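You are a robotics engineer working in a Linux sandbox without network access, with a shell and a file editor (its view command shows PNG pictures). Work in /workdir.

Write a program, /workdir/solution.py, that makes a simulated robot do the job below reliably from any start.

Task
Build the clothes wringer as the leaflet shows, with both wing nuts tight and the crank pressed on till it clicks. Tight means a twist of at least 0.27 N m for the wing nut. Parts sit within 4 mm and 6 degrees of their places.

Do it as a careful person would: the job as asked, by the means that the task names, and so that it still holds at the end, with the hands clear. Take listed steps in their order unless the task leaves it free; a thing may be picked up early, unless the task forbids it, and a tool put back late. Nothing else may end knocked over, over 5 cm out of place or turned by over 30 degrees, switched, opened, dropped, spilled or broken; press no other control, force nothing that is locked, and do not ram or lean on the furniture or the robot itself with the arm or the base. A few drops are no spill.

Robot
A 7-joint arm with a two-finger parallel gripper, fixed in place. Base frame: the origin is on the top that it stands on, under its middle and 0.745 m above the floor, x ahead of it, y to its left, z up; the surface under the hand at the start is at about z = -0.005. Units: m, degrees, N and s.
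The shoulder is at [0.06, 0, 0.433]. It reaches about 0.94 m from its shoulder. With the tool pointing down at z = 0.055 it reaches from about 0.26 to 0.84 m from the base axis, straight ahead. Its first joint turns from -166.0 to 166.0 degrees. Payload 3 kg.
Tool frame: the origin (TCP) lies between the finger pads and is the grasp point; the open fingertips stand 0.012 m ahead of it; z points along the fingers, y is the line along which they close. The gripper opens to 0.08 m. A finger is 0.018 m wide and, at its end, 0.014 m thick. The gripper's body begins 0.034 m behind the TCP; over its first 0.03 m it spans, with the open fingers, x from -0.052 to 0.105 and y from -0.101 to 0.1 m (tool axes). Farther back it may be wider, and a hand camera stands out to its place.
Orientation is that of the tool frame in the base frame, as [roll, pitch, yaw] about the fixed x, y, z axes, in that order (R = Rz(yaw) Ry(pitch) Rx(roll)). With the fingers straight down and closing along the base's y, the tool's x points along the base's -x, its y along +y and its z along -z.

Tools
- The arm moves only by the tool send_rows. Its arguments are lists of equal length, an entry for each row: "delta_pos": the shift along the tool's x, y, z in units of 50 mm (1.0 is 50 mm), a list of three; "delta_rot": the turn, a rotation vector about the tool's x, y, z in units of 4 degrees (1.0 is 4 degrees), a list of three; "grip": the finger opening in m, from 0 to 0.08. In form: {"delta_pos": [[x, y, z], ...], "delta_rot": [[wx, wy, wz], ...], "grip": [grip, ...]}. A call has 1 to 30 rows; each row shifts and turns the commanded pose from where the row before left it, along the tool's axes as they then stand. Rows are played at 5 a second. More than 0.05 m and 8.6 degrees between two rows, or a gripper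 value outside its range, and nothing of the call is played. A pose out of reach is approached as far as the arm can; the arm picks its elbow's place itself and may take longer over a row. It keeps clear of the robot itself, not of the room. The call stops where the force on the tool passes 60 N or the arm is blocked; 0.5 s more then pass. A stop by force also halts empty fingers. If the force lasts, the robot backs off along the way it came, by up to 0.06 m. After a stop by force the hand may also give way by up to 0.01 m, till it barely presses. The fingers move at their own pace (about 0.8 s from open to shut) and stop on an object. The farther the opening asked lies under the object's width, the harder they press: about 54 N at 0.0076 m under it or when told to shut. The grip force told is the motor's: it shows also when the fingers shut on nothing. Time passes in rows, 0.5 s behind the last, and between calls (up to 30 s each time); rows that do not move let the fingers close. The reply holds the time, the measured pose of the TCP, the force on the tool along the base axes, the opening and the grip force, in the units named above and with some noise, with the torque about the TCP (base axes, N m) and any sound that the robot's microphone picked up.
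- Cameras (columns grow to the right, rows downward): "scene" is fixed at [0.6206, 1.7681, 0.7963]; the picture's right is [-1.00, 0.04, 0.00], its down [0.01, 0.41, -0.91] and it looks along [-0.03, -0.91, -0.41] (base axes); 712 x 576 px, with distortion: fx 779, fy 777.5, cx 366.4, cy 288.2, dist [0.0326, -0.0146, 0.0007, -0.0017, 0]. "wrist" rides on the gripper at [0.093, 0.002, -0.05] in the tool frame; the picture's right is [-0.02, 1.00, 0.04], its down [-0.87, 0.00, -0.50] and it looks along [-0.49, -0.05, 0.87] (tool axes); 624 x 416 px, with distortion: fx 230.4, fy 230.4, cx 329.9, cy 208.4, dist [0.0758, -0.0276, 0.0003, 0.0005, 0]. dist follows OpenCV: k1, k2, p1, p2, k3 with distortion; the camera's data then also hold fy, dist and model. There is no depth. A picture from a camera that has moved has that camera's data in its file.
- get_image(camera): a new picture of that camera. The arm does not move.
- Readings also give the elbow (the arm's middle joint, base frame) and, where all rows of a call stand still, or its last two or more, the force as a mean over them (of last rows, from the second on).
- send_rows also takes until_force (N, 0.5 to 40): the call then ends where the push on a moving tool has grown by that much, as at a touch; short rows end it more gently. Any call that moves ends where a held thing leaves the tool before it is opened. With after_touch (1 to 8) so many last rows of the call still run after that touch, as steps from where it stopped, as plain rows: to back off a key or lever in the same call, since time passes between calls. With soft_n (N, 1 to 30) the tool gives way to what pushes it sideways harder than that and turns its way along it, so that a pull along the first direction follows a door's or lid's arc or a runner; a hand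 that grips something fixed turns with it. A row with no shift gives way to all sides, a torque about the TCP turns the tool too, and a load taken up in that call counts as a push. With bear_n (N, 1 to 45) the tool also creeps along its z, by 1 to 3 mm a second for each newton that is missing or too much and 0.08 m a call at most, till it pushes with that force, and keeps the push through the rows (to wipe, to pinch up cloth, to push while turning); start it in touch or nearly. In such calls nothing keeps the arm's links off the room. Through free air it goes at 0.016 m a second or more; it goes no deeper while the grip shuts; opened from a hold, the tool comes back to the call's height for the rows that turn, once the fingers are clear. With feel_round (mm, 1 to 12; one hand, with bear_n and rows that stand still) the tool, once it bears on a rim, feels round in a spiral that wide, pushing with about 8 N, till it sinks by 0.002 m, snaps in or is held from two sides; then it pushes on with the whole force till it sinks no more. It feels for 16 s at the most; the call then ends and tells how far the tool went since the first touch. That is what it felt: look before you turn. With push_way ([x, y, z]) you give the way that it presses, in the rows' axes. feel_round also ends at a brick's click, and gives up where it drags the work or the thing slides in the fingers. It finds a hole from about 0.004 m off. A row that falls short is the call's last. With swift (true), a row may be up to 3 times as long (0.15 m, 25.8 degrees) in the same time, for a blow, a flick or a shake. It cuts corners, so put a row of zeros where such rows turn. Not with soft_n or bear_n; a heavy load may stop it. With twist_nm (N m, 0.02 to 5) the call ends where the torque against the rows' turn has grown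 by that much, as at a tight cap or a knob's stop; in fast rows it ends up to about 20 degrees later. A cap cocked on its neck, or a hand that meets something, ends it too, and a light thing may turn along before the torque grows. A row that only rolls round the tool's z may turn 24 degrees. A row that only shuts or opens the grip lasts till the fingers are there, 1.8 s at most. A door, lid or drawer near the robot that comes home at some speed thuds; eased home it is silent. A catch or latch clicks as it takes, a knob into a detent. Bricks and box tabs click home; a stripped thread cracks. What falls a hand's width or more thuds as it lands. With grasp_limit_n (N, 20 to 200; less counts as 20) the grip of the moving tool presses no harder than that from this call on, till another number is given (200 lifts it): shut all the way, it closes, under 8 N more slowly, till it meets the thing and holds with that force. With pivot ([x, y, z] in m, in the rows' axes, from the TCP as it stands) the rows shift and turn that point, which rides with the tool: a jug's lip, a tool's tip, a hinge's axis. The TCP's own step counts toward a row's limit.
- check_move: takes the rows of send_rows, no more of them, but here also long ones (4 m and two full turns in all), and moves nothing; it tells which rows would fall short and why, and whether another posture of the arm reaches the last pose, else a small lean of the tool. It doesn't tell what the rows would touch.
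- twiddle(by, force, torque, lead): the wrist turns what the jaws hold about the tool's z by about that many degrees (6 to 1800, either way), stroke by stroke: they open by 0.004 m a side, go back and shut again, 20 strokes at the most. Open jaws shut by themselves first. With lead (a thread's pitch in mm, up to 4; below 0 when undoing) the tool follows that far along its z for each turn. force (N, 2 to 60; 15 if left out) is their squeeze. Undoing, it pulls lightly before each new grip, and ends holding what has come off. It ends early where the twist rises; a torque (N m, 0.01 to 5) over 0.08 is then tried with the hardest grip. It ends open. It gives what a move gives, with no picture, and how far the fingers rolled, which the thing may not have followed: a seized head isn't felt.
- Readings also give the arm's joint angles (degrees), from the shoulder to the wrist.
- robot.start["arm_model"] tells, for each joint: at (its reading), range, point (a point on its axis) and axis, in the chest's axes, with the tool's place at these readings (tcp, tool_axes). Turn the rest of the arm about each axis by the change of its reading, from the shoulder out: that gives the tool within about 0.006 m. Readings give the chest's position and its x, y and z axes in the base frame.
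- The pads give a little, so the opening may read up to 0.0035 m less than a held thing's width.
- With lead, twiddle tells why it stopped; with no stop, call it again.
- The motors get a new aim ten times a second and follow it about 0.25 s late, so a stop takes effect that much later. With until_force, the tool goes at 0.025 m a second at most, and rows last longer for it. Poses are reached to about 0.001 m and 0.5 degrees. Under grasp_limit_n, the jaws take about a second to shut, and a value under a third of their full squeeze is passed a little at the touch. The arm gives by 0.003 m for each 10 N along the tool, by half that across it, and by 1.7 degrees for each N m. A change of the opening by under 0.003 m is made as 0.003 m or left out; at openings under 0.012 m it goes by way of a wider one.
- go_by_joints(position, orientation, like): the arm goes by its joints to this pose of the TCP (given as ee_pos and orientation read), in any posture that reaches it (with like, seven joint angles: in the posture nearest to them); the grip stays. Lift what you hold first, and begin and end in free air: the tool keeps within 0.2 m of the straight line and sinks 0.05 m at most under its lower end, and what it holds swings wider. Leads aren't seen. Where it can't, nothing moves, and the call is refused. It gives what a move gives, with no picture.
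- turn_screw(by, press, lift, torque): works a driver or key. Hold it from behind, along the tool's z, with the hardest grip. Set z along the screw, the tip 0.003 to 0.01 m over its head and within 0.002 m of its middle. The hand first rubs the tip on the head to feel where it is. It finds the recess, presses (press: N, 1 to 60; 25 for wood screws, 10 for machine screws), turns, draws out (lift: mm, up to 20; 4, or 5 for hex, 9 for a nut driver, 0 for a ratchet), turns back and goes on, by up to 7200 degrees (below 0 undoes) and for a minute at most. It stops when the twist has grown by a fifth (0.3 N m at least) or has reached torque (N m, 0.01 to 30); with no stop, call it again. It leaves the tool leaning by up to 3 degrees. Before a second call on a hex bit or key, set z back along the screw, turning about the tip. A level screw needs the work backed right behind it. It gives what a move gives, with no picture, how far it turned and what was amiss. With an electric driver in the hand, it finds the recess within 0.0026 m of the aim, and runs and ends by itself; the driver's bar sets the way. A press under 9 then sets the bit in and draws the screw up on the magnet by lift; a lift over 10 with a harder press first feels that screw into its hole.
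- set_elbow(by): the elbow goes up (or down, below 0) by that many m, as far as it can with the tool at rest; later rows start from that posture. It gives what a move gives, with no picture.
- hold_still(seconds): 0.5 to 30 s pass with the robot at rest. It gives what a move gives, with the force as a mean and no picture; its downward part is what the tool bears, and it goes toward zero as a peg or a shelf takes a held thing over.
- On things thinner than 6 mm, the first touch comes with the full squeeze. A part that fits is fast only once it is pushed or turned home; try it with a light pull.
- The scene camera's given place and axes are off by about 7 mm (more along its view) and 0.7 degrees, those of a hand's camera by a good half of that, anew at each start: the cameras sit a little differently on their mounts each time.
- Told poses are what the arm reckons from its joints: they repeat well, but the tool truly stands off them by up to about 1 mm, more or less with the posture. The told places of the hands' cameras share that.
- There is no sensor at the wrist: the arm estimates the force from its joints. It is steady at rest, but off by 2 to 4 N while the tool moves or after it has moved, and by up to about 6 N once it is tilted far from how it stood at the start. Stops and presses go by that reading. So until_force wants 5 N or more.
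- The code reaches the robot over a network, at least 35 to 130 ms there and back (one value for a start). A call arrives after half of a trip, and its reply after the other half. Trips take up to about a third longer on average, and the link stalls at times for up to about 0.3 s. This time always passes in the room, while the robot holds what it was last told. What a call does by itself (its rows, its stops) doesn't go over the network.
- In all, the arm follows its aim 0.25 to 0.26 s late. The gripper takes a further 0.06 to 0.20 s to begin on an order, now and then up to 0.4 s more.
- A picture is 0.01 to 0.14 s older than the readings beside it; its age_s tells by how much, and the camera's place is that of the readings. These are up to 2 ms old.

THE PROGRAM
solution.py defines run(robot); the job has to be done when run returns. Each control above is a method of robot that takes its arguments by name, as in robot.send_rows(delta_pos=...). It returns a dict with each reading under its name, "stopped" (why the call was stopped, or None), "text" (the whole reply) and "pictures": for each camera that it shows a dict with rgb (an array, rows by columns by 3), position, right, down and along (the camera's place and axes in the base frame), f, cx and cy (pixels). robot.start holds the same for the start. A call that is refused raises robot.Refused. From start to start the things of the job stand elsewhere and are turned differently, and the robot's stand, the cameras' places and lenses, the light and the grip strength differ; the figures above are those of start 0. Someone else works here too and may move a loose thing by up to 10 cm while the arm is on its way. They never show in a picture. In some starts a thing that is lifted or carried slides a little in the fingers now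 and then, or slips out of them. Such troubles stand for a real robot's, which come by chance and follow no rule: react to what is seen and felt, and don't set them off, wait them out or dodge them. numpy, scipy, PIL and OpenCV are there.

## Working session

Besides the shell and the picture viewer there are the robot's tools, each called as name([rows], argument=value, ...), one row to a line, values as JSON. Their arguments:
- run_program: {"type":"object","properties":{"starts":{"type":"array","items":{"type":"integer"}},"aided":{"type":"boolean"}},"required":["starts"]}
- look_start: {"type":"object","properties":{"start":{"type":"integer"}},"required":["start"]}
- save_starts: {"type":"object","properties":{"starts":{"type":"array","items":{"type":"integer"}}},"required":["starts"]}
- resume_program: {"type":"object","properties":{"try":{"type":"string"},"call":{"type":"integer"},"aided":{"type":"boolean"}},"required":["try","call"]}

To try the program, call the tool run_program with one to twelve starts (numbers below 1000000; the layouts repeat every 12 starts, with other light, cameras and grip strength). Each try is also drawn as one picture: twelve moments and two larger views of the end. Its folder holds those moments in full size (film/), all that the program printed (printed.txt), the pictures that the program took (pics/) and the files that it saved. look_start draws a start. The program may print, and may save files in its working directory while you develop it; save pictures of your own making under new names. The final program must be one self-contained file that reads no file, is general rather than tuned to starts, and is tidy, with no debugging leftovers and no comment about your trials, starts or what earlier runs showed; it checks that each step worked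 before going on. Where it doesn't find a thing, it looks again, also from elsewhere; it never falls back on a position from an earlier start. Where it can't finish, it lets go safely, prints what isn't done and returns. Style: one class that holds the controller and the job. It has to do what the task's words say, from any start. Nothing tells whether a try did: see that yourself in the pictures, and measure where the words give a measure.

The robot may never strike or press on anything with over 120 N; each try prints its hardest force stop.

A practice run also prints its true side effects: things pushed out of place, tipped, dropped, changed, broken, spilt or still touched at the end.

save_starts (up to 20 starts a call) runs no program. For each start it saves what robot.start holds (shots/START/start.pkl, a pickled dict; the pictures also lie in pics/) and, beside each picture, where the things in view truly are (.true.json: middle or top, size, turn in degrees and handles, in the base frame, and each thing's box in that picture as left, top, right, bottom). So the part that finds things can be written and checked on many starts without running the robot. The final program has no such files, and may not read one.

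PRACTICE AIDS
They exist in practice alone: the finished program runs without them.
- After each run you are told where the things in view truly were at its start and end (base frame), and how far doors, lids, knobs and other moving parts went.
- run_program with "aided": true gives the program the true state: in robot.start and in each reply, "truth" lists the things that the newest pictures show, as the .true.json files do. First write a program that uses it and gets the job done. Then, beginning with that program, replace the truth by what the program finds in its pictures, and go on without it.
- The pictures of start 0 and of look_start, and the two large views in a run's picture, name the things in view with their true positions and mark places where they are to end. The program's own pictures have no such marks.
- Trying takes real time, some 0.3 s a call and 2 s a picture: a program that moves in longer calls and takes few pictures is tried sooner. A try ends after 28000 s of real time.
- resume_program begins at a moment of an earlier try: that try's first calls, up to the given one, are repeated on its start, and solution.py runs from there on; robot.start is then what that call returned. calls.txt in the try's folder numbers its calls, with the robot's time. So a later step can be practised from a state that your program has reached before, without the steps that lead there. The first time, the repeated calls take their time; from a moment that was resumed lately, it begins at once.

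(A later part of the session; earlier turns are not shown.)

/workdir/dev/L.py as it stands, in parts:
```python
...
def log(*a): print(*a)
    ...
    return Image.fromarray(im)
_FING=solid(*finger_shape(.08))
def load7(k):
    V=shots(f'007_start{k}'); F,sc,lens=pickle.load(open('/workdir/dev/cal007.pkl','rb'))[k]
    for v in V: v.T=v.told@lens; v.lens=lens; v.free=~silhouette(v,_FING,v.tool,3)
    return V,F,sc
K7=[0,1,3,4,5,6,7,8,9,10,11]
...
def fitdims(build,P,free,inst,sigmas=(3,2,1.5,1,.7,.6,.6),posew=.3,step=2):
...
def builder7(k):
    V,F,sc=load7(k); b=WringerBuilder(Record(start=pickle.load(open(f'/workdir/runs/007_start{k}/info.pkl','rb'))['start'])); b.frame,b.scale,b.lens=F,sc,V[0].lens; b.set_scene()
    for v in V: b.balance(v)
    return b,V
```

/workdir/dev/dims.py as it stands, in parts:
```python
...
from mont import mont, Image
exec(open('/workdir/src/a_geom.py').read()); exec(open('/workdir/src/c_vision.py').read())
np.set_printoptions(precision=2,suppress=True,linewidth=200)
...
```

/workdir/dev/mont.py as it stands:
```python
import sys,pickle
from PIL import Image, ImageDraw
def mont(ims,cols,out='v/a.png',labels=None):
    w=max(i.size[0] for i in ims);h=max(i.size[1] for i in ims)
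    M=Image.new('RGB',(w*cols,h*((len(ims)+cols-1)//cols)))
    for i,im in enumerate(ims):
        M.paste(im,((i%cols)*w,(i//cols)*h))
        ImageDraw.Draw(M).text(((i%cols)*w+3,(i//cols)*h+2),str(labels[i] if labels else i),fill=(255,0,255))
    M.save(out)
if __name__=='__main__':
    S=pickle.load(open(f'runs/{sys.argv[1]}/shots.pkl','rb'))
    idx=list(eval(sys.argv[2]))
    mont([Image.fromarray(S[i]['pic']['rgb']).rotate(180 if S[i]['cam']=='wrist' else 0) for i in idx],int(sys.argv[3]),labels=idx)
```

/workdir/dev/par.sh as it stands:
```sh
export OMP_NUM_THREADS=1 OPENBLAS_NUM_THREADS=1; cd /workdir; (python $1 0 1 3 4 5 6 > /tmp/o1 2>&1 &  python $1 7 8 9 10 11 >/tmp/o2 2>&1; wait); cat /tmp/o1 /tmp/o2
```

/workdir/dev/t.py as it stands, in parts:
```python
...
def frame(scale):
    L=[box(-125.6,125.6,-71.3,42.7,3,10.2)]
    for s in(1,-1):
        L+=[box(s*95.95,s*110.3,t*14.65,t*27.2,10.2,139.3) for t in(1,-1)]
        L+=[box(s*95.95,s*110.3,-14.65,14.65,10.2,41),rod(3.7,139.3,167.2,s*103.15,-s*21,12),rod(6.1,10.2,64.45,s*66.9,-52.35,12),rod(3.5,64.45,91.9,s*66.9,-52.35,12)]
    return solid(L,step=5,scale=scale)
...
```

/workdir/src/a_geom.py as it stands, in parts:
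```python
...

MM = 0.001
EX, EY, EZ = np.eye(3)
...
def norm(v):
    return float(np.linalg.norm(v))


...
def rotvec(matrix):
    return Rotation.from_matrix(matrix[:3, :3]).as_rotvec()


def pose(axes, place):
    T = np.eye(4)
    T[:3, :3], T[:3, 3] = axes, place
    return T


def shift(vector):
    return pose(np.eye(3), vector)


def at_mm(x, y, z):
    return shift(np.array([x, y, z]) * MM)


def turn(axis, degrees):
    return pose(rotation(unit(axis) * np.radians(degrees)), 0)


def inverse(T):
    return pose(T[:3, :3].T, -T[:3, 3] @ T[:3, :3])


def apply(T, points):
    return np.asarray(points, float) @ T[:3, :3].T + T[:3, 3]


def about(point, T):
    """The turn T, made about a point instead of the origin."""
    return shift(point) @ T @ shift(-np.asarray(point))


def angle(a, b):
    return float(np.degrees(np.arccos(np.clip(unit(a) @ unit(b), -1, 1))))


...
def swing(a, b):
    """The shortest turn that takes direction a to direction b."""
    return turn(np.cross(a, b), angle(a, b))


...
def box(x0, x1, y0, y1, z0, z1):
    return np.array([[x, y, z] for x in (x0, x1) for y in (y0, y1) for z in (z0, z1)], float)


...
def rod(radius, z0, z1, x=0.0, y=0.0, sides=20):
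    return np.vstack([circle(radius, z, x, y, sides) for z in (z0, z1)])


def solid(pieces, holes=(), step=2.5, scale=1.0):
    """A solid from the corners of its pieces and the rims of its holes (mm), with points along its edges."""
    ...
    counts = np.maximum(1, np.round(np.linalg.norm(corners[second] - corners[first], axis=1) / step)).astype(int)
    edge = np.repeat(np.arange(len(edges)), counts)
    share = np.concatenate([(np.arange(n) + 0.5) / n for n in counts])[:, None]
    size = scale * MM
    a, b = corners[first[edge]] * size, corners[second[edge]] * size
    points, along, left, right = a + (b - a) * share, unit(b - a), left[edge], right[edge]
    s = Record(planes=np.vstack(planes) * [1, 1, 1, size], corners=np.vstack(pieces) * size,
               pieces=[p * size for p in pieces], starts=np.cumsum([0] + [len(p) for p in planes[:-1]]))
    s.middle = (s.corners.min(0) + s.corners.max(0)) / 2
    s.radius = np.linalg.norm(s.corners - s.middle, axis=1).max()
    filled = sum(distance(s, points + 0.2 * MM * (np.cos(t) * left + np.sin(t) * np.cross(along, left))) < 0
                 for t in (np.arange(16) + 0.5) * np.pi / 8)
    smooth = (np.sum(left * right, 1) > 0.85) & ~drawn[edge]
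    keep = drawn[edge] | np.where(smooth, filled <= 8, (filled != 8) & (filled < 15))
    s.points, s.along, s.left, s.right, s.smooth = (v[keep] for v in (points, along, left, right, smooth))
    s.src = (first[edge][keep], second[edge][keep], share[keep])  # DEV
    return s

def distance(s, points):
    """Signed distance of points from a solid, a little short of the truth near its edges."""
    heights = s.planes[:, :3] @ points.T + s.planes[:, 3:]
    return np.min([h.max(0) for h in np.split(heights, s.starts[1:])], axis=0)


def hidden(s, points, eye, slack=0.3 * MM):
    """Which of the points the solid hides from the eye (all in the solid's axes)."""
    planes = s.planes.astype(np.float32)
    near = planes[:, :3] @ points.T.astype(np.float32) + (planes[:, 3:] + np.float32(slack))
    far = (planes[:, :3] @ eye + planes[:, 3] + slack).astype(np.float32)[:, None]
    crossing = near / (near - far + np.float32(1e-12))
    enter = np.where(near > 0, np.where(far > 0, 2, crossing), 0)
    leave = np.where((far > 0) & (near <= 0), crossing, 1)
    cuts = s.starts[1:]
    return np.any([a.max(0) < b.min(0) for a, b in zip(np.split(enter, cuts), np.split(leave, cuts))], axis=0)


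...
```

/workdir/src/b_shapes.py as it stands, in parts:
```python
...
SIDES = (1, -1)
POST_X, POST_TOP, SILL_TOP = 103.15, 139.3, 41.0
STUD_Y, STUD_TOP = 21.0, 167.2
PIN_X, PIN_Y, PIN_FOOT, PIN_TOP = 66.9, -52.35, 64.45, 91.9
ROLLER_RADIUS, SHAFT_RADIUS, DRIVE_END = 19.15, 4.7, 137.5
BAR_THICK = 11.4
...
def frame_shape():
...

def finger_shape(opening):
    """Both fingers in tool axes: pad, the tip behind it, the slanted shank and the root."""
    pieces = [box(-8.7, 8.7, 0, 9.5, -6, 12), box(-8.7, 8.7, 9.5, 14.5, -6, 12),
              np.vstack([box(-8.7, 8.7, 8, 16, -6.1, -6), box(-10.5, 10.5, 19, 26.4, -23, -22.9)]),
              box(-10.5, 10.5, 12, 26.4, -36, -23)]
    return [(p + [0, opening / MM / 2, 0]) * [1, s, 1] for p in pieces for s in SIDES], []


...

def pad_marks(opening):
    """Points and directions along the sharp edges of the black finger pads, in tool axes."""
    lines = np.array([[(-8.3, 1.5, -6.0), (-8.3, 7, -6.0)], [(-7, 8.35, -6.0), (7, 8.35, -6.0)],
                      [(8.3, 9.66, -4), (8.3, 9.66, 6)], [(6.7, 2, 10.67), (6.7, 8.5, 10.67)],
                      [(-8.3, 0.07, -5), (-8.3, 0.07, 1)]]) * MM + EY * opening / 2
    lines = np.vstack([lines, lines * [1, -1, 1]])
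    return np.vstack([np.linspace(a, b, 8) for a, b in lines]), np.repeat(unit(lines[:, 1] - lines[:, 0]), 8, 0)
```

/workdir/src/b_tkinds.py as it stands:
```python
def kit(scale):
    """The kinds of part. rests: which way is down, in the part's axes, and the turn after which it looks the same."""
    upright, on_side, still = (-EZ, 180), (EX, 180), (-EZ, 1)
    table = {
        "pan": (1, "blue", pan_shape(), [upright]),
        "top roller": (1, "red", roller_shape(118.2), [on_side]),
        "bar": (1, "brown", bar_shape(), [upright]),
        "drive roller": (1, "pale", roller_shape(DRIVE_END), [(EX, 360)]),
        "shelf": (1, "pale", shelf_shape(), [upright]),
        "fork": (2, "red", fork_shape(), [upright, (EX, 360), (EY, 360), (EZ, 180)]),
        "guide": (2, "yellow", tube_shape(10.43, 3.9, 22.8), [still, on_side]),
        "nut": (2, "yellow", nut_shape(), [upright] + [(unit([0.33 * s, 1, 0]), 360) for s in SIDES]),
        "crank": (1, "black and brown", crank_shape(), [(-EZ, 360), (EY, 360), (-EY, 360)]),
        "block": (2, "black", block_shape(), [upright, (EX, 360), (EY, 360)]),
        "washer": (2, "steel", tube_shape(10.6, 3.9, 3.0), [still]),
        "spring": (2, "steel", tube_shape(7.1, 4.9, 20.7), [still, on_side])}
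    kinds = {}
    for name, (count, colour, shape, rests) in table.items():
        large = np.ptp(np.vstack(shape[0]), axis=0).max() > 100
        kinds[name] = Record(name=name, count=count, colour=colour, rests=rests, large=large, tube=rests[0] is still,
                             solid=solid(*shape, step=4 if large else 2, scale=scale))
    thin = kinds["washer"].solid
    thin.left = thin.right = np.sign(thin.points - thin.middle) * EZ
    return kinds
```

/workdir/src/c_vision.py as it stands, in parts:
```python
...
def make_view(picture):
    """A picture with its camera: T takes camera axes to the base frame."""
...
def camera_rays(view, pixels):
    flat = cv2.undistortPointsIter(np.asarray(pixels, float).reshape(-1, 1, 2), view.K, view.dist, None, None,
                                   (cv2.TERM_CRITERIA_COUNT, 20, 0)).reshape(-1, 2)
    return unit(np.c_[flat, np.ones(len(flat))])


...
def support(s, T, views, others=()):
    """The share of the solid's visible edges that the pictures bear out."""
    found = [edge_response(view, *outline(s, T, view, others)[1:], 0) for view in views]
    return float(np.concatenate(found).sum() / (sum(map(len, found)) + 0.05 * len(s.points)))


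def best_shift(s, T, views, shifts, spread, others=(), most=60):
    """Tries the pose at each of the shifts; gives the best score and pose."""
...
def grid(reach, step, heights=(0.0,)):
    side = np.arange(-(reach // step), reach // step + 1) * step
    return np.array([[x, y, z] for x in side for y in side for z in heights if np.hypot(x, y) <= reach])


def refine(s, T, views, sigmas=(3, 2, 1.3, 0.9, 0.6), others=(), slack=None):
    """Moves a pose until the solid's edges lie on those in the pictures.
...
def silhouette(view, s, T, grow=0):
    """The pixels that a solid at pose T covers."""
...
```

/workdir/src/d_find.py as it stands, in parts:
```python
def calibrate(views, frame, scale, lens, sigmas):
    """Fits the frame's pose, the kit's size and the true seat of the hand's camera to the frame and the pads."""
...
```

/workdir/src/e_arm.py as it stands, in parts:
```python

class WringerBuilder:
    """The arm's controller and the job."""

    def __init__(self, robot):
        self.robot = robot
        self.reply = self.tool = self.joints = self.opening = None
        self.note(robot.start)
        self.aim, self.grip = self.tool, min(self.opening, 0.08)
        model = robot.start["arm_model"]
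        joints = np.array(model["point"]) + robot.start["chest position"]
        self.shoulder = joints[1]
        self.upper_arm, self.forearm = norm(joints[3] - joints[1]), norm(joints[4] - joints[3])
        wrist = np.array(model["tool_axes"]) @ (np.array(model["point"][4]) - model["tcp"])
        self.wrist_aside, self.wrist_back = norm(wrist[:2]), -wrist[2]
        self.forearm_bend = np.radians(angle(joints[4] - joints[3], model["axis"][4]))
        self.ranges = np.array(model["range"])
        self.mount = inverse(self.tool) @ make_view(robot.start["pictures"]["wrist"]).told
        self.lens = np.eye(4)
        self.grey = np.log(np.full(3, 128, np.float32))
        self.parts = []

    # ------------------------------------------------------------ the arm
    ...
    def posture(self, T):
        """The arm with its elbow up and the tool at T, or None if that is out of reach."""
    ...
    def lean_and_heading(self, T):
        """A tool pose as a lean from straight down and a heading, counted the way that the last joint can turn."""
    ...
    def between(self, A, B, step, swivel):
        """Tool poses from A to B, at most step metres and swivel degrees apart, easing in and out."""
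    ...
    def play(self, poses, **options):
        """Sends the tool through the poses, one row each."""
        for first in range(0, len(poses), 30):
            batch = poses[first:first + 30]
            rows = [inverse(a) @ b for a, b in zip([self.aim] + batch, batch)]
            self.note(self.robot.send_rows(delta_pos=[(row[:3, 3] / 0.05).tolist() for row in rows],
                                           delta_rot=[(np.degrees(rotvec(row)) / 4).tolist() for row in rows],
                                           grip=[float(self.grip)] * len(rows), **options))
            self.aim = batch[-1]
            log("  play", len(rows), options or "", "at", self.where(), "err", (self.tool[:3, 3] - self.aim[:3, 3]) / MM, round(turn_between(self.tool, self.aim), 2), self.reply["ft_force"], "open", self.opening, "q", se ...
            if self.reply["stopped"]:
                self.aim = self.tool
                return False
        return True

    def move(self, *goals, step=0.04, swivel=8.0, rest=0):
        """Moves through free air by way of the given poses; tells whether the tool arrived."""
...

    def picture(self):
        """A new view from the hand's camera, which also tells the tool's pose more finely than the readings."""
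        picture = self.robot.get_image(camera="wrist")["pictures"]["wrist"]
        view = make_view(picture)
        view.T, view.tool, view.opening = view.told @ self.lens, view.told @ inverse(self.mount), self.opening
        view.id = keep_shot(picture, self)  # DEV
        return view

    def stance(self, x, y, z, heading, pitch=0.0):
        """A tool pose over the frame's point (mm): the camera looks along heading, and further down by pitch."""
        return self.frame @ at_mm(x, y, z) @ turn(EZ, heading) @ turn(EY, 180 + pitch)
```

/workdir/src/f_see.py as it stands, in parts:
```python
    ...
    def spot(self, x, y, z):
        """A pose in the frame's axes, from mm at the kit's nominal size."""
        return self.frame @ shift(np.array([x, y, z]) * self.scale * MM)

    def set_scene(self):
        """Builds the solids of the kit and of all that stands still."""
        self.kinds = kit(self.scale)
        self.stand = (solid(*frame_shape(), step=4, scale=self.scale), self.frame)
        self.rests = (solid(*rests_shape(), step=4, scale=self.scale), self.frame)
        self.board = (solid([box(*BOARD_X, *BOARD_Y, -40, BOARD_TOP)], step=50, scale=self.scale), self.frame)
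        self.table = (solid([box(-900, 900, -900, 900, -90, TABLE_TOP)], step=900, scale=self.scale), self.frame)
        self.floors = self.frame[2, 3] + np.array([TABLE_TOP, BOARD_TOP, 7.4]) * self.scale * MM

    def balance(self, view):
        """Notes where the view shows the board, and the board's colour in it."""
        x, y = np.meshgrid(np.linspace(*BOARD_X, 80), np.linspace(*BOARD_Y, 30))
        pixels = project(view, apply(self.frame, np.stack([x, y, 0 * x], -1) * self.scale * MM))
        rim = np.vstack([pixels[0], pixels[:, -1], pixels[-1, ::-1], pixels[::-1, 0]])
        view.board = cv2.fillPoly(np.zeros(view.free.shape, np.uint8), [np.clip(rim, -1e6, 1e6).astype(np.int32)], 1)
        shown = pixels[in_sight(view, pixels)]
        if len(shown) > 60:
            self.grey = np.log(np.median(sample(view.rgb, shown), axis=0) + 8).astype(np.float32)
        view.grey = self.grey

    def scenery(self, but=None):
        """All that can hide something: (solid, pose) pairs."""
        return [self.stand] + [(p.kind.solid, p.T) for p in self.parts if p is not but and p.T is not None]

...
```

View /workdir/v/a.png

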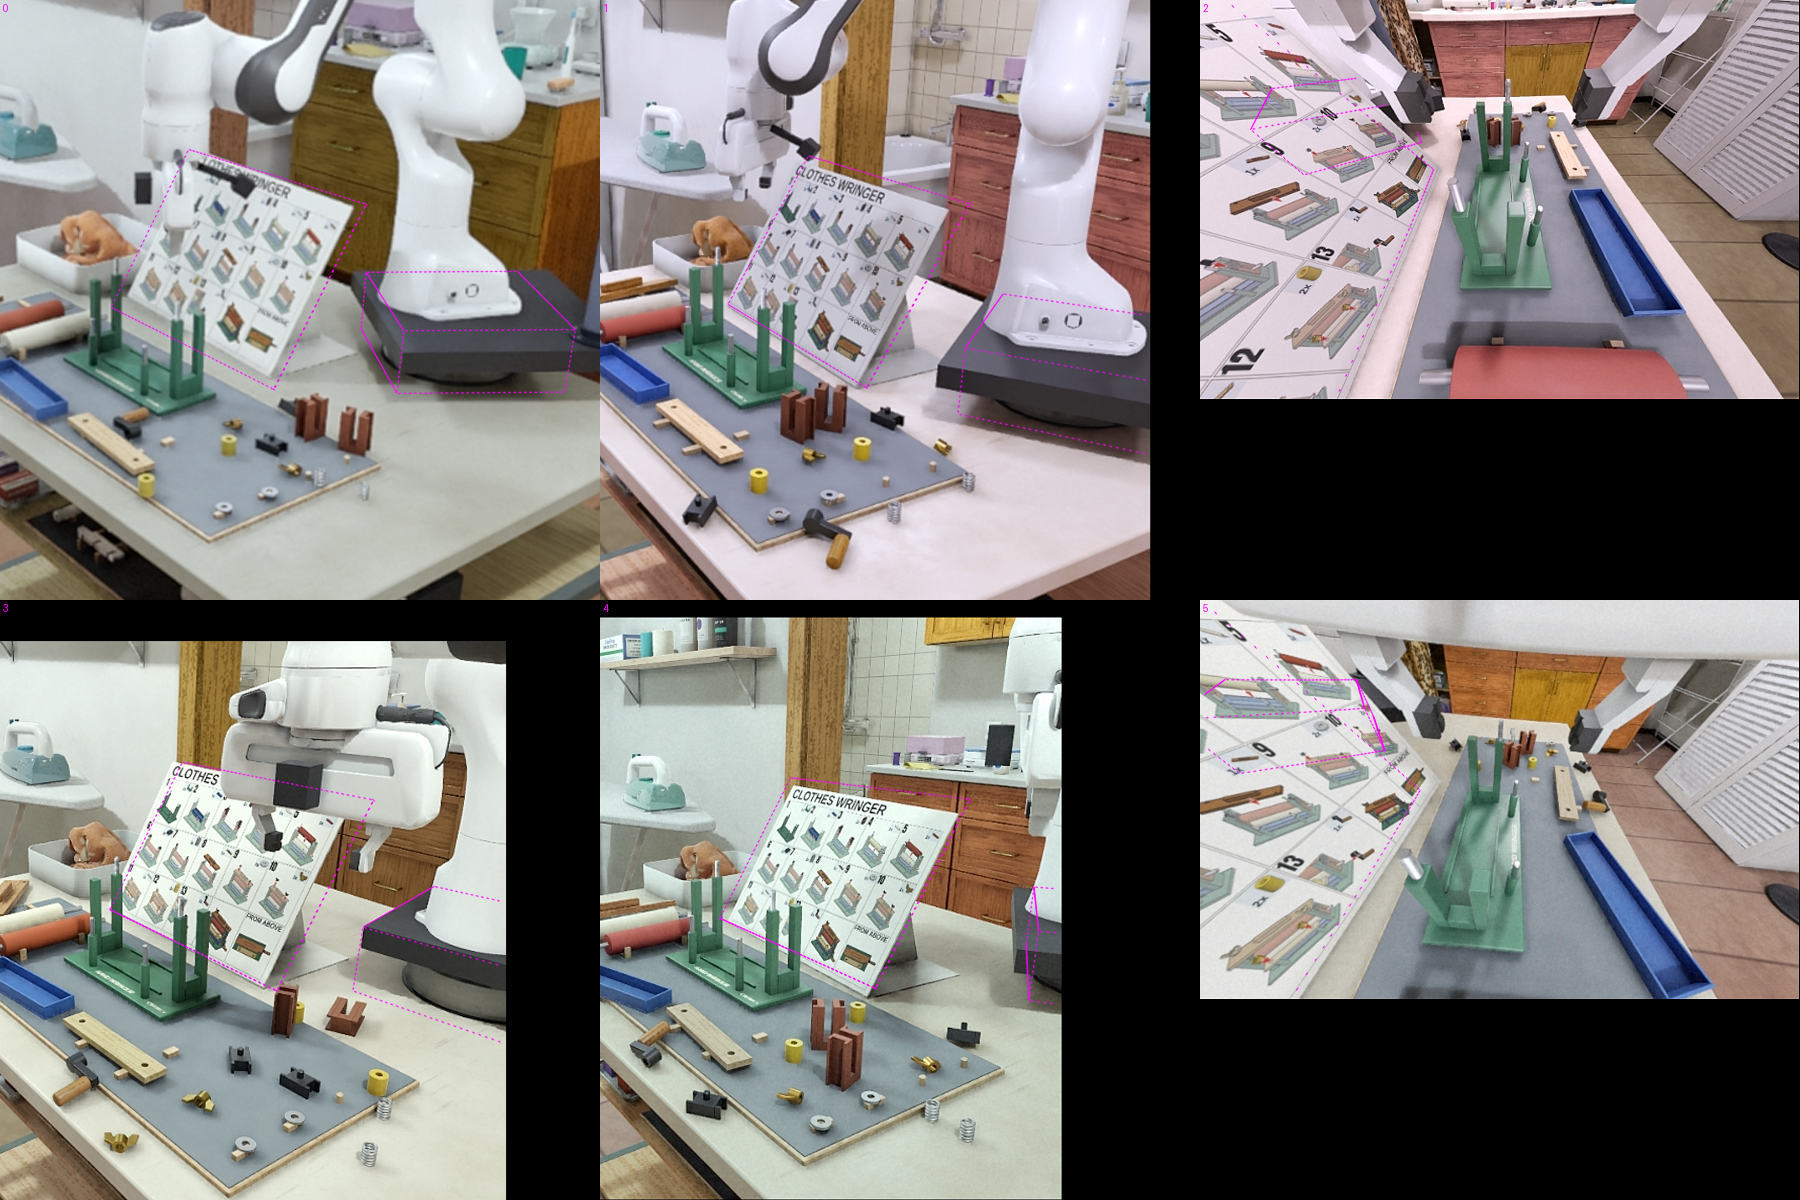

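```bash
cd /workdir; cat > dev/d_ped.py <<'EOF'
from L import *
I=[];J=[];Bs=[]
for k in K7:
    b,V=builder7(k); v=make_view(b.robot.start['pictures']['scene'])
    F=refine(b.stand[0],best_shift(b.stand[0],b.frame,[v],grid(.05,.003),2,most=200)[1],[v],(3,2,1.3,.9),slack=(np.eye(3),(50,50,.1,.3,.3,.3)))
    e=v.T[:3,3]; v.T=about(e,swing(F[:3,3]-e,b.frame[:3,3]-e))@v.T
    I.append(Record(T=np.eye(4),views=[v],scale=1))
    s=solid([box(-200,200,0,1,0,305)],step=10); W=[v]+V[:8]
    sc,T=max((best_shift(s,b.frame@at_mm(-80,150,-10)@turn(EZ,a)@turn(EX,-33),W,grid(.08,.005),4) for a in range(-16,17,2)),key=lambda f:f[0])
    J.append(Record(T=T,views=W,scale=1,F=b.frame))
P=dict(x0=-160,x1=160,y0=-150,y1=150,z0=65,z1=100); fitdims(lambda p:([box(p.x0,p.x1,p.y0,p.y1,p.z0,p.z1)],[]),P,list(P),I,(8,8,6,6,4,4,3,3,2,2,1.5,1,1,1),1e9,step=3)
P=dict(w=200,h=305); fitdims(lambda p:([box(-p.w,p.w,0,1,0,p.h)],[]),P,list(P),J,(6,4,3,2,1.5,1,1,1),.3,step=6)
for k,o in zip(K7,J):
    T=inverse(o.F)@o.T; print(k,T[:3,3]/MM,Rotation.from_matrix(T[:3,:3]).as_euler('xyz',degrees=True),round(support(o.s,o.T,o.views),2),'base',inverse(o.F)[:2,3])
EOF
python dev/d_ped.py
```

```text
w 0.345 rms 0.923 {'x0': -152.49, 'x1': 147.03, 'y0': -128.08, 'y1': 148.14, 'z0': 71.06, 'z1': 105.14}
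w 0.599 rms 0.527 {'w': 201.81, 'h': 302.05}
0 [-92.44 181.43  -1.02] [-31.28   0.71  -4.04] 0.66 base [0.23 0.48]
1 [-102.82   88.26    0.42] [-36.54   0.52   0.13] 0.4 base [0.38 0.45]
3 [-97.36 133.98  -5.95] [-31.96  -1.11  -2.7 ] 0.56 base [0.25 0.41]
4 [-120.92  123.89   -6.71] [-35.08  -1.16  -1.98] 0.45 base [0.24 0.48]
5 [-57.96 178.4   -6.68] [-29.69   2.02  -8.29] 0.5 base [0.31 0.48]
6 [-67.94 143.6  -15.98] [-28.24  -0.74  -1.44] 0.35 base [0.3 0.4]
7 [-80.74 136.01  -6.18] [-31.39  -0.9   -2.54] 0.51 base [0.31 0.4 ]
8 [-83.91 175.    -1.05] [-28.92   1.77 -10.21] 0.52 base [0.27 0.47]
9 [-113.4    94.52   -2.  ] [-34.32  -1.45  -0.89] 0.38 base [0.27 0.49]
10 [-80.02 167.5   -5.91] [-29.67  -0.4  -11.39] 0.57 base [0.29 0.44]
11 [-47.4  129.66  -3.9 ] [-33.66  -0.47  -5.13] 0.48 base [0.32 0.49]
```

```bash
cd /workdir; python - <<'EOF'
p='src/b_shapes.py'; s=open(p).read()
a=s.index('def finger_shape'); b=s.index('def pad_marks')
s=s[:a]+'''def finger_shape():
    """A shut finger in tool axes: the tip with its pad, the slanted shank and the root."""
    return [box(-8.7, 8.7, 0, 14.5, -6, 12), box(-10.5, 10.5, 12, 26.4, -36, -23),
            np.vstack([box(-8.7, 8.7, 8, 15.5, -6.1, -6), box(-10.5, 10.5, 19, 26.4, -23, -22.9)])], []


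def palm_shape(camera_place):
    """The rest of the hand in tool axes: body, the box on its back, the camera with its stalk, and the flange."""
    body = np.vstack([box(-17, 17, -97, 97, -35, -34), box(-20.5, 20.5, -103, 101, -44, -40),
                      box(-26, 26, -103, 101, -108, -100)])
    camera = np.vstack([apply(shift(place) @ turn(EY, -34), box(-13, 13, -14, 14, -23, 1))
                        for place in ([88, 0, -50], camera_place / MM)])
    stalk = np.vstack([box(28, 29, -5, 5, -102, -90), box(90, 91, -5, 5, -72, -60)])
    return [body, box(-52, -26, -16, 16, -84, -46), camera, stalk, rod(46, -250, -98, sides=10),
            box(-36, 36, -100, 100, -148, -106)], []


def robot_shape():
    """The robot's plinth and trunk in the base frame."""
    return [box(-155, 152, -152, 152, -20, 107), rod(115, 107, 520, 30, 0, 10)], []


def backdrop_shape():
    """The room that the leaflet and the laundry tub take behind the board, in the frame's axes."""
    leaflet = np.vstack([box(-350, 175, 112, 400, -20, -10), box(-350, 175, 260, 400, 269, 270)])
    return [leaflet, box(-750, -330, 105, 400, -20, 110)], []


'''+s[b:]
open(p,'w').write(s)

p='src/a_geom.py'; s=open(p).read()
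s=s.replace('''def hidden(''','''def gap(a, b, limit):
    """The distance between two (solid, pose) pairs, where it is under the limit."""
    least = limit
    for (s, S), (t, T) in ((a, b), (b, a)):
        relative = inverse(S) @ T
        if np.any(np.abs(apply(relative, t.middle) - s.middle) > s.half + t.radius + limit):
            return limit
        points = apply(relative, t.points)
        points = points[np.all(np.abs(points - s.middle) < s.half + limit, axis=1)]
        if len(points):
            least = min(least, distance(s, points).min())
    return least


def hidden(''')
s=s.replace("    s.middle = (s.corners.min(0) + s.corners.max(0)) / 2\n","    s.middle, s.half = (s.corners.min(0) + s.corners.max(0)) / 2, np.ptp(s.corners, axis=0) / 2\n")
s=s.replace('''def at_mm(''','''def raised(T, height):
    return shift(EZ * height) @ T


def at_mm(''')
s=s.replace("    return turn(np.cross(a, b), angle(a, b))","    axis = np.cross(a, b)\n    return turn(axis if norm(axis) > 1e-9 else np.cross(a, EX + EY / 3), angle(a, b))")
open(p,'w').write(s)

open('src/b_tkinds.py','a').write('''

def grasps(name, scale):
    """The ways to hold a kind of part: the tool's pose in the part's axes, the width between the pads and a cost."""
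    found = []

    def add(centre, closing, approach, width, depths, pitches, cost=0.0):
        axes = np.array([np.cross(closing, approach), closing, approach]).T
        for rank, depth in enumerate(depths):
            for pitch in pitches:
                G = pose(axes, np.array(centre) * scale * MM) @ turn(EY, pitch) @ at_mm(0, 0, -depth)
                found.append(Record(G=G, width=width * scale * MM, cost=cost + 0.4 * rank))

    steep, slanted = (0, 7, -7, 14, -14, 22, -22, 30, -30), (38, -38, 46, -46, 54, -54, 62, -62)
    if name == "pan":
        for x in (0, 14, -14, 26, -26):
            add((x, 0, 13), EY, -EZ, 53.6, [3], steep, abs(x) / 50)
    elif "roller" in name:
        for z in (0, 14, -14, 26, -26):
            for side in SIDES:
                add((0, 0, z), side * EY, EX, 2 * ROLLER_RADIUS, [3], steep, abs(z) / 50)
    elif name == "fork":
        add((0, 0, 55), EX, -EZ, 23.6, [4, 6.5], steep)
        add((0, 0, 48), EX, -EZ, 23.6, [4], slanted, 0.5)
        add((0, 0, 48), EY, -EZ, 39.6, [5, 7], slanted, 1)
    elif name == "block":
        add((0, 0, 9), EX, -EZ, 23.6, [5, 7.5], steep + slanted)
        add((0, 0, 8), EY, -EZ, 39.6, [5, 7], steep + slanted, 3)
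    elif name == "spring":
        add((0, 0, 14), EY, -EZ, 15, [4, 7, 10, 12], steep + slanted)
    elif name == "guide":
        add((0, 0, 14), EY, -EZ, 20.9, [3, 7.5, 10], steep + slanted)
    elif name == "washer":
        add((0, 0, 1.5), EY, -EZ, 21.2, [8, 9.5, 11], steep[:5])
    elif name == "bar":
        for x in (0, 18, -18, 34, -34):
            add((x, 0, 21), EY, -EZ, 16.2, [4.5, 7], steep + slanted[:2], abs(x) / 25)
    elif name == "nut":
        add((0, 0, 8), EY, -EZ, 14.9, [6], steep[:1])
    return sorted(found, key=lambda grasp: grasp.cost)


def lookalikes(kind, T):
    """The poses in which a part looks as it does at T; a round one that lies is turned with its x about down."""
    if not kind.tube and "roller" not in kind.name:
        return [T] if kind.name == "crank" else [T, T @ turn(EZ, 180)]
    flip = about(kind.solid.middle, turn(EX, 180))
    if abs(T[2, 2]) > 0.7:
        return [(T if T[2, 2] > 0 else T @ flip) @ turn(EZ, a) for a in range(0, 360, 15)]
    T = T @ turn(EZ, np.degrees(np.arctan2(-T[2, 1], -T[2, 0])))
    return [P @ turn(EZ, a) for P in [T, T @ flip][:1 if kind.name == "drive roller" else 2] for a in (0, 10, -10, 20, -20)]
''')
p='src/b_tkinds.py'; s=open(p).read()
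s=s.replace("solid=solid(*shape, step=4 if large else 2, scale=scale))","solid=solid(*shape, step=4 if large else 2, scale=scale), grasps=grasps(name, scale))")
open(p,'w').write(s)

p='src/e_arm.py'; s=open(p).read()
s=s.replace("        self.parts = []\n","""        self.finger, self.palm = solid(*finger_shape(), step=3), solid(*palm_shape(self.mount[:3, 3]), step=12)
        self.parts, self.held, self.hold, self.frame = [], None, None, None
        self.scale = 1.0
""")
s=s.replace("        view.id = keep_shot","        view.free = ~np.any([silhouette(view, s, T, 2) for s, T in self.hand(view.tool, self.opening)], axis=0)\n        self.balance(view)\n        view.id = keep_shot")
s=s.replace('''    def picture(self):''','''    def steer(self, goal, step=0.004, rest=1, **options):
        """A short move that also makes up for what the tool now stands off its aim."""
        return self.play((poses := self.between(self.aim, goal @ inverse(self.tool) @ self.aim, step, 3.0))
                         + poses[-1:] * rest, **options)

    def set_grip(self, opening, **options):
        self.grip = float(np.clip(opening, 0, 0.08))
        self.play([self.aim] * 2, **options)

    def picture(self):''')
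s=s.replace("delta_pos=[(row[:3, 3] / 0.05).tolist()","delta_pos=[(row[:3, 3] / 0.05).round(7).tolist()").replace("(np.degrees(rotvec(row)) / 4).tolist()","(np.degrees(rotvec(row)) / 4).round(7).tolist()")
open(p,'w').write(s)

p='src/f_see.py'; s=open(p).read()
s=s.replace("        self.floors = ","""        self.fixed = [self.table, self.board, self.stand, self.rests, (solid(*robot_shape(), step=15), np.eye(4)),
                      (solid(*backdrop_shape(), step=15), self.frame)]
        self.floors = """)
s=s.replace('''    def balance(self''','''    def sight_frame(self, picture):
        """The frame's rough pose from the scene camera: the green thing on the table."""
        view, s = make_view(picture), solid(*frame_shape(), step=5)
        r, g, b = np.moveaxis(np.log(cv2.GaussianBlur(view.rgb.astype(np.float32), (0, 0), 1) + 8), 2, 0)
        _, _, stats, centres = cv2.connectedComponentsWithStats(((g - r > 0.3) & (g - b > 0.08)).astype(np.uint8))
        eye, found = view.T[:3, 3], []
        for k in np.argsort(-stats[1:, 4])[:30] + 1:
            ray = view.T[:3, :3] @ camera_rays(view, centres[k])[0]
            place = (eye + ray * (0.04 - eye[2]) / ray[2]) * [1, 1, 0.1]
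            if ray[2] < 0 and 0.25 < norm(place) < 0.85 and len(found) < 250:
                found += [best_shift(s, shift(place) @ turn(EZ, a), [view], grid(0.07, 0.005), 3, most=150)
                          for a in range(0, 360, 4)]
        if not found:
            return None
        return refine(s, max(found, key=lambda f: f[0])[1], [view], (5, 4, 3, 2, 1.3),
                      slack=(np.eye(3), (50, 50, 0.1, 0.02, 0.02, 30)))

    def find_frame(self):
        """Finds the frame, and with it the kit's size and the true seat of the hand's camera."""
        self.frame = self.sight_frame(self.robot.start["pictures"]["scene"])
        self.set_scene()
        self.move(self.stance(70, -10, 245, 180, -10), rest=1)
        views, s = [self.picture()], self.stand[0]
        rough = max((best_shift(s, self.frame @ turn(EZ, a), views, grid(0.06, 0.003, (-0.008, 0, 0.008)), 3, most=150)
                     for a in range(-8, 9, 2)), key=lambda f: f[0])[1]
        rough = refine(s, rough, views, (5, 4, 3, 2, 1.3), slack=(np.eye(3), (50, 50, 50, 0.02, 0.02, 30)))
        self.frame = raised(rough, self.frame[2, 3] - rough[2, 3])
        views += self.look_from(SURVEY)
        self.frame, self.scale, self.lens = calibrate(views[:7], rough, 1.0, self.lens, (12, 9, 7, 5, 4, 3, 2, 1.5))
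        for view in views:
            view.T = view.told @ self.lens
            self.balance(view)
        self.frame, self.scale, self.lens = calibrate(views, self.frame, self.scale, self.lens, (1.5, 1, 0.7, 0.6, 0.6))
        self.set_scene()
        log("frame", self.frame[:3, 3] / MM, self.scale, self.lens[:3, 3] / MM, support(*self.stand, views[:7]))  # DEV
        return views

    def look_from(self, stances):
        """Pictures from those of the stances that the arm can take."""
        return [self.picture() for stance in stances if self.travel(self.stance(*stance))]

    def balance(self''')
s=s.replace('''        """Notes where the view shows the board, and the board's colour in it."""
''','''        """Notes where the view shows the hand and the board, and the board's colour in it."""
        view.free = ~np.any([silhouette(view, s, T, 2) for s, T in self.hand(view.tool, view.opening)], axis=0)
''')
open(p,'w').write(s)
p='src/e_arm.py'; s=open(p).read()
s=s.replace("        view.free = ~np.any([silhouette(view, s, T, 2) for s, T in self.hand(view.tool, self.opening)], axis=0)\n","")
s=s.replace('''class WringerBuilder:''','''# Stances for looking over the table: x, y, z (mm, frame axes), the camera's heading and its added dip (degrees).
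SURVEY = [(-110, -10, 220, 200, 25), (-290, -60, 200, 200, 0), (-320, -70, 220, 270, 5), (-20, -40, 220, 270, 10),
          (-70, -20, 220, 360, -10), (180, -130, 215, 380, 25), (360, -150, 140, 360, 15), (360, 30, 140, 360, 15),
          (400, -60, 140, 270, 15), (240, 20, 150, 270, 15), (250, -170, 140, 270, 15), (370, -130, 140, 200, 15),
          (300, 20, 150, 190, 15)]


class WringerBuilder:''')
open(p,'w').write(s)
p='dev/L.py'; s=open(p).read()
s=s.replace("_FING=solid(*finger_shape(.08))\n","").replace("; v.free=~silhouette(v,_FING,v.tool,3)","")
open(p,'w').write(s)
EOF
cat > src/g_plan.py <<'EOF'

    # ------------------------------------------------------------ planning

    def hand(self, T, opening):
        """The palm and both fingers as (solid, pose) pairs."""
        out = shift(EY * opening / 2)
        return [(self.palm, T), (self.finger, T @ out), (self.finger, T @ np.diag([-1, -1, 1, 1]) @ out)]

    def obstacles(self, but=None):
        return self.fixed + self.scenery(but)[1:]

    def strain(self, T):
        """How awkward a tool pose is for the arm; infinite where it can't be taken."""
        lean = angle(T[:3, 2], -EZ)
        arm = self.posture(T) if lean < 66 else None
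        if arm is None:
            return np.inf
        spare = min(arm.roll - self.ranges[6, 0], self.ranges[6, 1] - arm.roll)
        wrist = np.array([arm.wrist + arm.hinge * aside - arm.axis * back for aside in (-0.03, 0.03) for back in (0, 0.1)])
        if (spare < 10 or arm.bend < 12 or arm.swivel > 85
                or any(distance(s, apply(inverse(P), wrist)).min() < 0.07 for s, P in self.fixed[1:3] + self.fixed[4:])):
            return np.inf
        return (lean / 60 + max(0, 1 - spare / 35) + 2 * max(0, 1 - arm.bend / 28) + (arm.swivel / 70) ** 2
                + max(0, 1 - (self.upper_arm + self.forearm - arm.stretch) / 0.04))

    def crowding(self, T, opening, things):
        """How tight the hand stands among things; infinite where it touches them."""
        cost = 0.0
        for piece, least, ample in zip(self.hand(T, opening), (2.5, 0.4, 0.4), (14, 5, 5)):
            for thing in things:
                room = gap(piece, thing, ample * MM) / MM
                if room < least:
                    return np.inf
                on_floor = piece[0] is self.finger and (thing is self.table or thing is self.board)
                cost += (0.1 if on_floor else 1.2) * ((ample - room) / (ample - least)) ** 2
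        return cost

    def is_free(self, T, room):
        """Whether the hand and what it holds keep that far from everything at tool pose T."""
        moving = self.hand(T, max(self.grip, self.opening))
        moving += [(self.held.kind.solid, T @ self.hold)] if self.held else []
        return all(gap(piece, thing, room) >= room for thing in self.obstacles(self.held) for piece in moving)

    def route(self, goal):
        """Poses that lead to the goal: straight up as far as needed, across, and straight down."""
        for by_front in (False, True):
            for height in (0.0, 0.06, 0.1, 0.14, 0.18, 0.21, 0.24, 0.27, 0.31):
                way = [raised(T, max(0, height - T[2, 3])) for T in (self.aim, goal)]
                if by_front:
                    poses = self.between(*way, 0.04, 8)
                    heading = self.lean_and_heading(poses[len(poses) // 2])[1]
                    front = shift(self.spot(170, -140, 0)[:3, 3] + EZ * height) @ turn(EZ, heading) @ turn(EY, 180)
                    way.insert(1, front)
                poses = [T for a, b in zip(way, way[1:]) for T in self.between(a, b, 0.02, 10)]
                if all(self.is_free(T, 14 * MM) for T in poses[::-1]) and all(
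                        (arm := self.posture(T)) and arm.bend > 6 for T in poses):
                    return way + [goal]
        return None

    def travel(self, goal):
        """Goes to a tool pose, over and around things; tells whether the tool arrived."""
        way = self.route(goal)
        log("travel", apply(inverse(self.frame), goal[:3, 3]) / MM, way and [round(T[2, 3], 3) for T in way])  # DEV
        if way is None:
            return False
        way = [b for a, b in zip([self.aim] + way, way) if not np.allclose(a, b)] or [goal]
        return self.move(*way, rest=1)

    def cheapest(self, options, bound, check):
        """Of (tool pose, cost, choice) options the one of least cost with strain and check added, if under the bound."""
        best = (bound, None)
        for cost, T, choice in sorted(((cost + self.strain(T), T, choice) for T, cost, choice in options if cost < bound),
                                      key=lambda option: option[0]):
            if cost < best[0] and (cost := cost + check(T, choice)) < best[0]:
                best = (cost, choice)
        return best

    def plan(self, part, goals, bound=30.0):
        """The best way to take a part and let it go at one of the goals: records with a pose and a cost."""
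        things, poses, best = self.obstacles(part), lookalikes(part.kind, part.T), None
        for grasp in part.kind.grasps:
            def at_pick(T, choice):
                clear = all(gap(piece, (part.kind.solid, part.T), MM) >= MM for piece in self.hand(T, choice[1]))
                return self.crowding(T, choice[1], things) + self.crowding(T, grasp.width, things) if clear else np.inf

            def at_goal(T, _):
                return sum(self.crowding(T, grasp.width + more, things) for more in (LET_GO, 0))

            picks = [(T @ grasp.G, cost, (T, grasp.width + more))
                     for T in poses for more, cost in ((12 * MM, 0), (6 * MM, 0.5))]
            taking, pick = self.cheapest(picks, bound - grasp.cost, at_pick)
            if pick:
                setting, goal = self.cheapest([(g.T @ grasp.G, g.cost, g) for g in goals], bound - grasp.cost - taking, at_goal)
                if goal:
                    bound = grasp.cost + taking + setting
                    best = Record(part=part, cost=bound, grasp=grasp, T=pick[0], opening=pick[1], goal=goal)
        return best

    def seat_goals(self, seat):
        """Where a part may be let go for a seat: in it, or a little above, from where it slides home."""
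        return [Record(T=raised(T, drop * MM), home=T, drop=drop * MM, cost=drop / 10)
                for T in lookalikes(self.kinds[seat.name], seat.T) for drop in seat.drops]

    def seats(self):
        """The leaflet's steps: each part's place, how far above it the part meets its guides, and how to let go."""
        def seat(name, T, entry, drops=(0,)):
            return Record(name=name, T=T, entry=entry * self.scale * MM, drops=drops, part=None)

        axle, along = SILL_TOP + 12 + SHAFT_RADIUS, turn(EY, 90)
        block, washer = SILL_TOP + 60.3, POST_TOP + BAR_THICK
        ends, studs = [(s * POST_X, 0) for s in SIDES], [(s * POST_X, -s * STUD_Y) for s in SIDES]
        return ([seat("pan", self.spot(0, 0, 10.2), 4)]
                + [seat("fork", self.spot(*xy, SILL_TOP), POST_TOP - SILL_TOP, range(0, 40, 3)) for xy in ends]
                + [seat("drive roller", self.spot(0, 0, axle) @ along, block - axle + SHAFT_RADIUS),
                   seat("top roller", self.spot(0, 0, axle + 2 * ROLLER_RADIUS) @ along, 10)]
                + [seat("block", self.spot(*xy, block), POST_TOP - block, range(0, 30, 2)) for xy in ends]
                + [seat("spring", self.spot(*xy, block + 14.3), 9.5, (0, 1.5, 3)) for xy in ends]
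                + [seat("bar", self.spot(0, 0, POST_TOP), STUD_TOP - POST_TOP)]
                + [seat("washer", self.spot(*xy, washer), STUD_TOP - washer, (1, 3, 5, 7)) for xy in studs]
                + [seat("nut", self.spot(*xy, STUD_TOP), 0) for xy in studs]
                + [seat("shelf", self.spot(0, PIN_Y, PIN_FOOT), PIN_TOP - PIN_FOOT)]
                + [seat("guide", self.spot(s * PIN_X, PIN_Y, PIN_FOOT + 8.4), PIN_TOP - PIN_FOOT - 8.4, (0, 2, 4, 6))
                   for s in SIDES])
EOF
sed -i 's/^MM = 0.001/MM = 0.001\nLET_GO = 5 * MM  # how much wider than a part the fingers open to let it go/' src/a_geom.py
cat > dev/t_plan.py <<'EOF'
from L import *
def desc(b,T):
    a=b.posture(T); return f"l{angle(T[:3,2],-EZ):.0f} h{(b.lean_and_heading(T)[1]-np.degrees(np.arctan2(b.frame[1,0],b.frame[0,0])))%360:.0f}"
if __name__=='__main__':
  for k in map(int,sys.argv[1:]):
    b,V=builder7(k); t0=time.process_time(); line=''
    b.parts=[Record(kind=b.kinds[n],T=T,seat=None) for n,T in pickle.load(open(f'dev/fit1_{k}.pkl','rb'))[1]]
    for seat in b.seats():
        C=[p for p in b.parts if p.kind.name==seat.name and not p.seat]
        P=[q for p in C if p.T is not None and (q:=b.plan(p,b.seat_goals(seat)))]
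        if P: q=min(P,key=lambda q:q.cost); p=q.part; line+=f"{seat.name[:5]} {q.cost:.1f} {desc(b,q.T@q.grasp.G).split()[0]}>{desc(b,q.goal.T@q.grasp.G)} d{q.goal.drop/MM:.0f}| "
        else: p=C[0]; line+=seat.name.upper()+'| '
        p.seat=seat; p.T=seat.T if seat.name!='nut' else raised(seat.T,-.0135)
    print(k,round(time.process_time()-t0),line)
EOF
sh dev/par.sh dev/t_plan.py
```

```text
0 57 pan 4.5 l7>l7 h180 d0| fork 7.7 l14>l14 h270 d39| fork 4.9 l22>l22 h270 d27| drive 1.8 l14>l24 h2 d0| top r 0.9 l14>l17 h179 d0| block 6.3 l14>l14 h270 d28| BLOCK| sprin 3.4 l7>l7 h270 d3| sprin 2.2 l14>l14 h270 d2| BAR| washe 1.4 l7>l7 h45 d7| washe 1.7 l7>l7 h0 d7| NUT| NUT| SHELF| guide 1.8 l30>l30 h285 d2| guide 1.7 l30>l30 h255 d0| 
1 43 pan 4.3 l1>l0 h180 d0| fork 5.4 l0>l0 h270 d39| fork 3.6 l22>l22 h270 d24| drive 2.4 l22>l24 h178 d0| top r 0.7 l14>l14 h180 d0| block 5.1 l14>l14 h270 d28| block 4.5 l14>l14 h270 d16| sprin 3.0 l7>l7 h270 d3| sprin 1.8 l14>l14 h270 d2| bar 4.5 l22>l22 h0 d0| washe 1.8 l7>l7 h210 d7| washe 1.9 l14>l14 h180 d7| NUT| NUT| SHELF| guide 1.7 l30>l30 h285 d0| GUIDE| 
3 51 PAN| FORK| fork 4.2 l14>l14 h270 d18| drive 1.1 l24>l24 h178 d0| top r 0.9 l14>l17 h179 d0| block 6.1 l14>l14 h270 d28| block 3.9 l30>l30 h270 d18| sprin 3.7 l14>l14 h270 d3| sprin 1.6 l14>l14 h270 d2| BAR| washe 1.7 l7>l7 h60 d7| washe 1.8 l14>l14 h180 d7| NUT| NUT| SHELF| guide 1.9 l30>l30 h285 d2| guide 1.9 l30>l30 h255 d2| 
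4 52 PAN| fork 8.2 l7>l7 h270 d39| fork 3.8 l22>l22 h270 d27| drive 0.9 l0>l20 h0 d0| top r 0.6 l14>l17 h179 d0| block 4.3 l0>l0 h270 d28| block 4.2 l30>l30 h270 d18| sprin 3.0 l7>l7 h270 d3| sprin 1.4 l14>l14 h270 d3| BAR| washe 1.2 l0>l0 h360 d7| washe 1.2 l7>l7 h165 d7| NUT| NUT| SHELF| guide 2.0 l37>l38 h285 d0| guide 1.5 l31>l30 h270 d0| 
5 53 pan 4.2 l7>l7 h180 d0| fork 6.3 l7>l7 h270 d39| fork 3.5 l14>l14 h270 d18| drive 2.6 l0>l20 h360 d0| top r 0.7 l14>l14 h180 d0| block 3.8 l7>l7 h270 d28| block 3.9 l14>l14 h270 d16| sprin 2.9 l7>l7 h270 d3| sprin 1.6 l14>l14 h270 d2| bar 1.5 l8>l7 h0 d0| washe 1.3 l7>l7 h210 d7| washe 1.6 l7>l7 h180 d7| NUT| NUT| SHELF| guide 1.7 l30>l30 h285 d2| guide 1.6 l30>l30 h255 d0| 
6 53 pan 4.5 l7>l7 h180 d0| FORK| fork 4.4 l14>l14 h270 d21| drive 1.8 l24>l24 h178 d0| top r 0.9 l14>l17 h179 d0| block 4.7 l18>l7 h270 d28| BLOCK| sprin 3.9 l14>l14 h270 d3| sprin 3.0 l14>l14 h270 d2| BAR| washe 1.5 l7>l7 h60 d7| washe 1.9 l14>l14 h180 d7| NUT| NUT| SHELF| guide 2.0 l30>l30 h285 d2| guide 1.7 l38>l38 h255 d0| 
7 49 pan 5.9 l6>l7 h180 d0| fork 7.9 l22>l22 h270 d39| FORK| drive 2.5 l14>l14 h180 d0| top r 0.8 l14>l14 h180 d0| block 5.7 l22>l22 h270 d28| block 4.9 l22>l22 h270 d16| sprin 4.2 l14>l14 h270 d3| sprin 4.3 l14>l14 h270 d2| BAR| washe 2.0 l14>l14 h225 d7| washe 2.4 l14>l14 h180 d7| NUT| NUT| SHELF| guide 2.2 l46>l46 h255 d2| guide 2.6 l38>l38 h255 d0| 
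8 48 pan 4.5 l7>l7 h180 d0| fork 7.1 l14>l14 h270 d39| FORK| drive 1.8 l0>l20 h180 d0| top r 0.8 l14>l17 h179 d0| block 6.2 l22>l22 h270 d28| BLOCK| sprin 3.0 l8>l7 h270 d3| sprin 1.5 l14>l14 h270 d2| BAR| washe 1.7 l7>l7 h225 d7| WASHER| NUT| NUT| SHELF| guide 1.5 l22>l22 h270 d2| guide 2.1 l30>l30 h255 d0| 
9 52 PAN| fork 6.5 l7>l7 h270 d39| fork 4.3 l22>l22 h270 d27| drive 1.8 l24>l24 h178 d0| top r 0.8 l12>l12 h1 d0| block 5.7 l14>l14 h270 d28| block 10.2 l7>l7 h270 d26| sprin 2.8 l7>l7 h270 d3| sprin 1.2 l14>l14 h270 d2| BAR| washe 1.4 l7>l7 h30 d7| washe 1.1 l0>l0 h360 d7| NUT| NUT| SHELF| guide 2.0 l38>l38 h285 d2| guide 2.0 l30>l30 h270 d0| 
10 54 pan 4.7 l7>l7 h180 d0| fork 6.1 l7>l7 h270 d39| fork 3.9 l22>l22 h270 d24| drive 2.2 l14>l24 h2 d0| top r 0.9 l14>l17 h179 d0| block 4.5 l14>l14 h270 d28| block 4.0 l22>l22 h270 d16| sprin 3.3 l7>l7 h270 d3| sprin 2.4 l14>l14 h270 d2| bar 1.8 l16>l22 h180 d0| washe 1.4 l7>l7 h60 d7| washe 2.0 l14>l14 h0 d7| NUT| NUT| SHELF| guide 1.7 l30>l30 h285 d2| guide 1.5 l30>l30 h255 d0| 
11 52 pan 3.6 l2>l0 h180 d0| fork 5.6 l7>l7 h270 d39| fork 3.1 l14>l14 h270 d18| drive 2.3 l24>l24 h178 d0| top r 0.7 l14>l14 h180 d0| block 3.8 l7>l7 h270 d28| BLOCK| sprin 2.5 l7>l7 h270 d3| sprin 1.8 l14>l14 h270 d2| BAR| washe 1.4 l7>l7 h210 d7| washe 1.6 l7>l7 h180 d7| NUT| NUT| SHELF| guide 1.6 l22>l22 h270 d2| guide 1.7 l30>l30 h255 d0| 
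```

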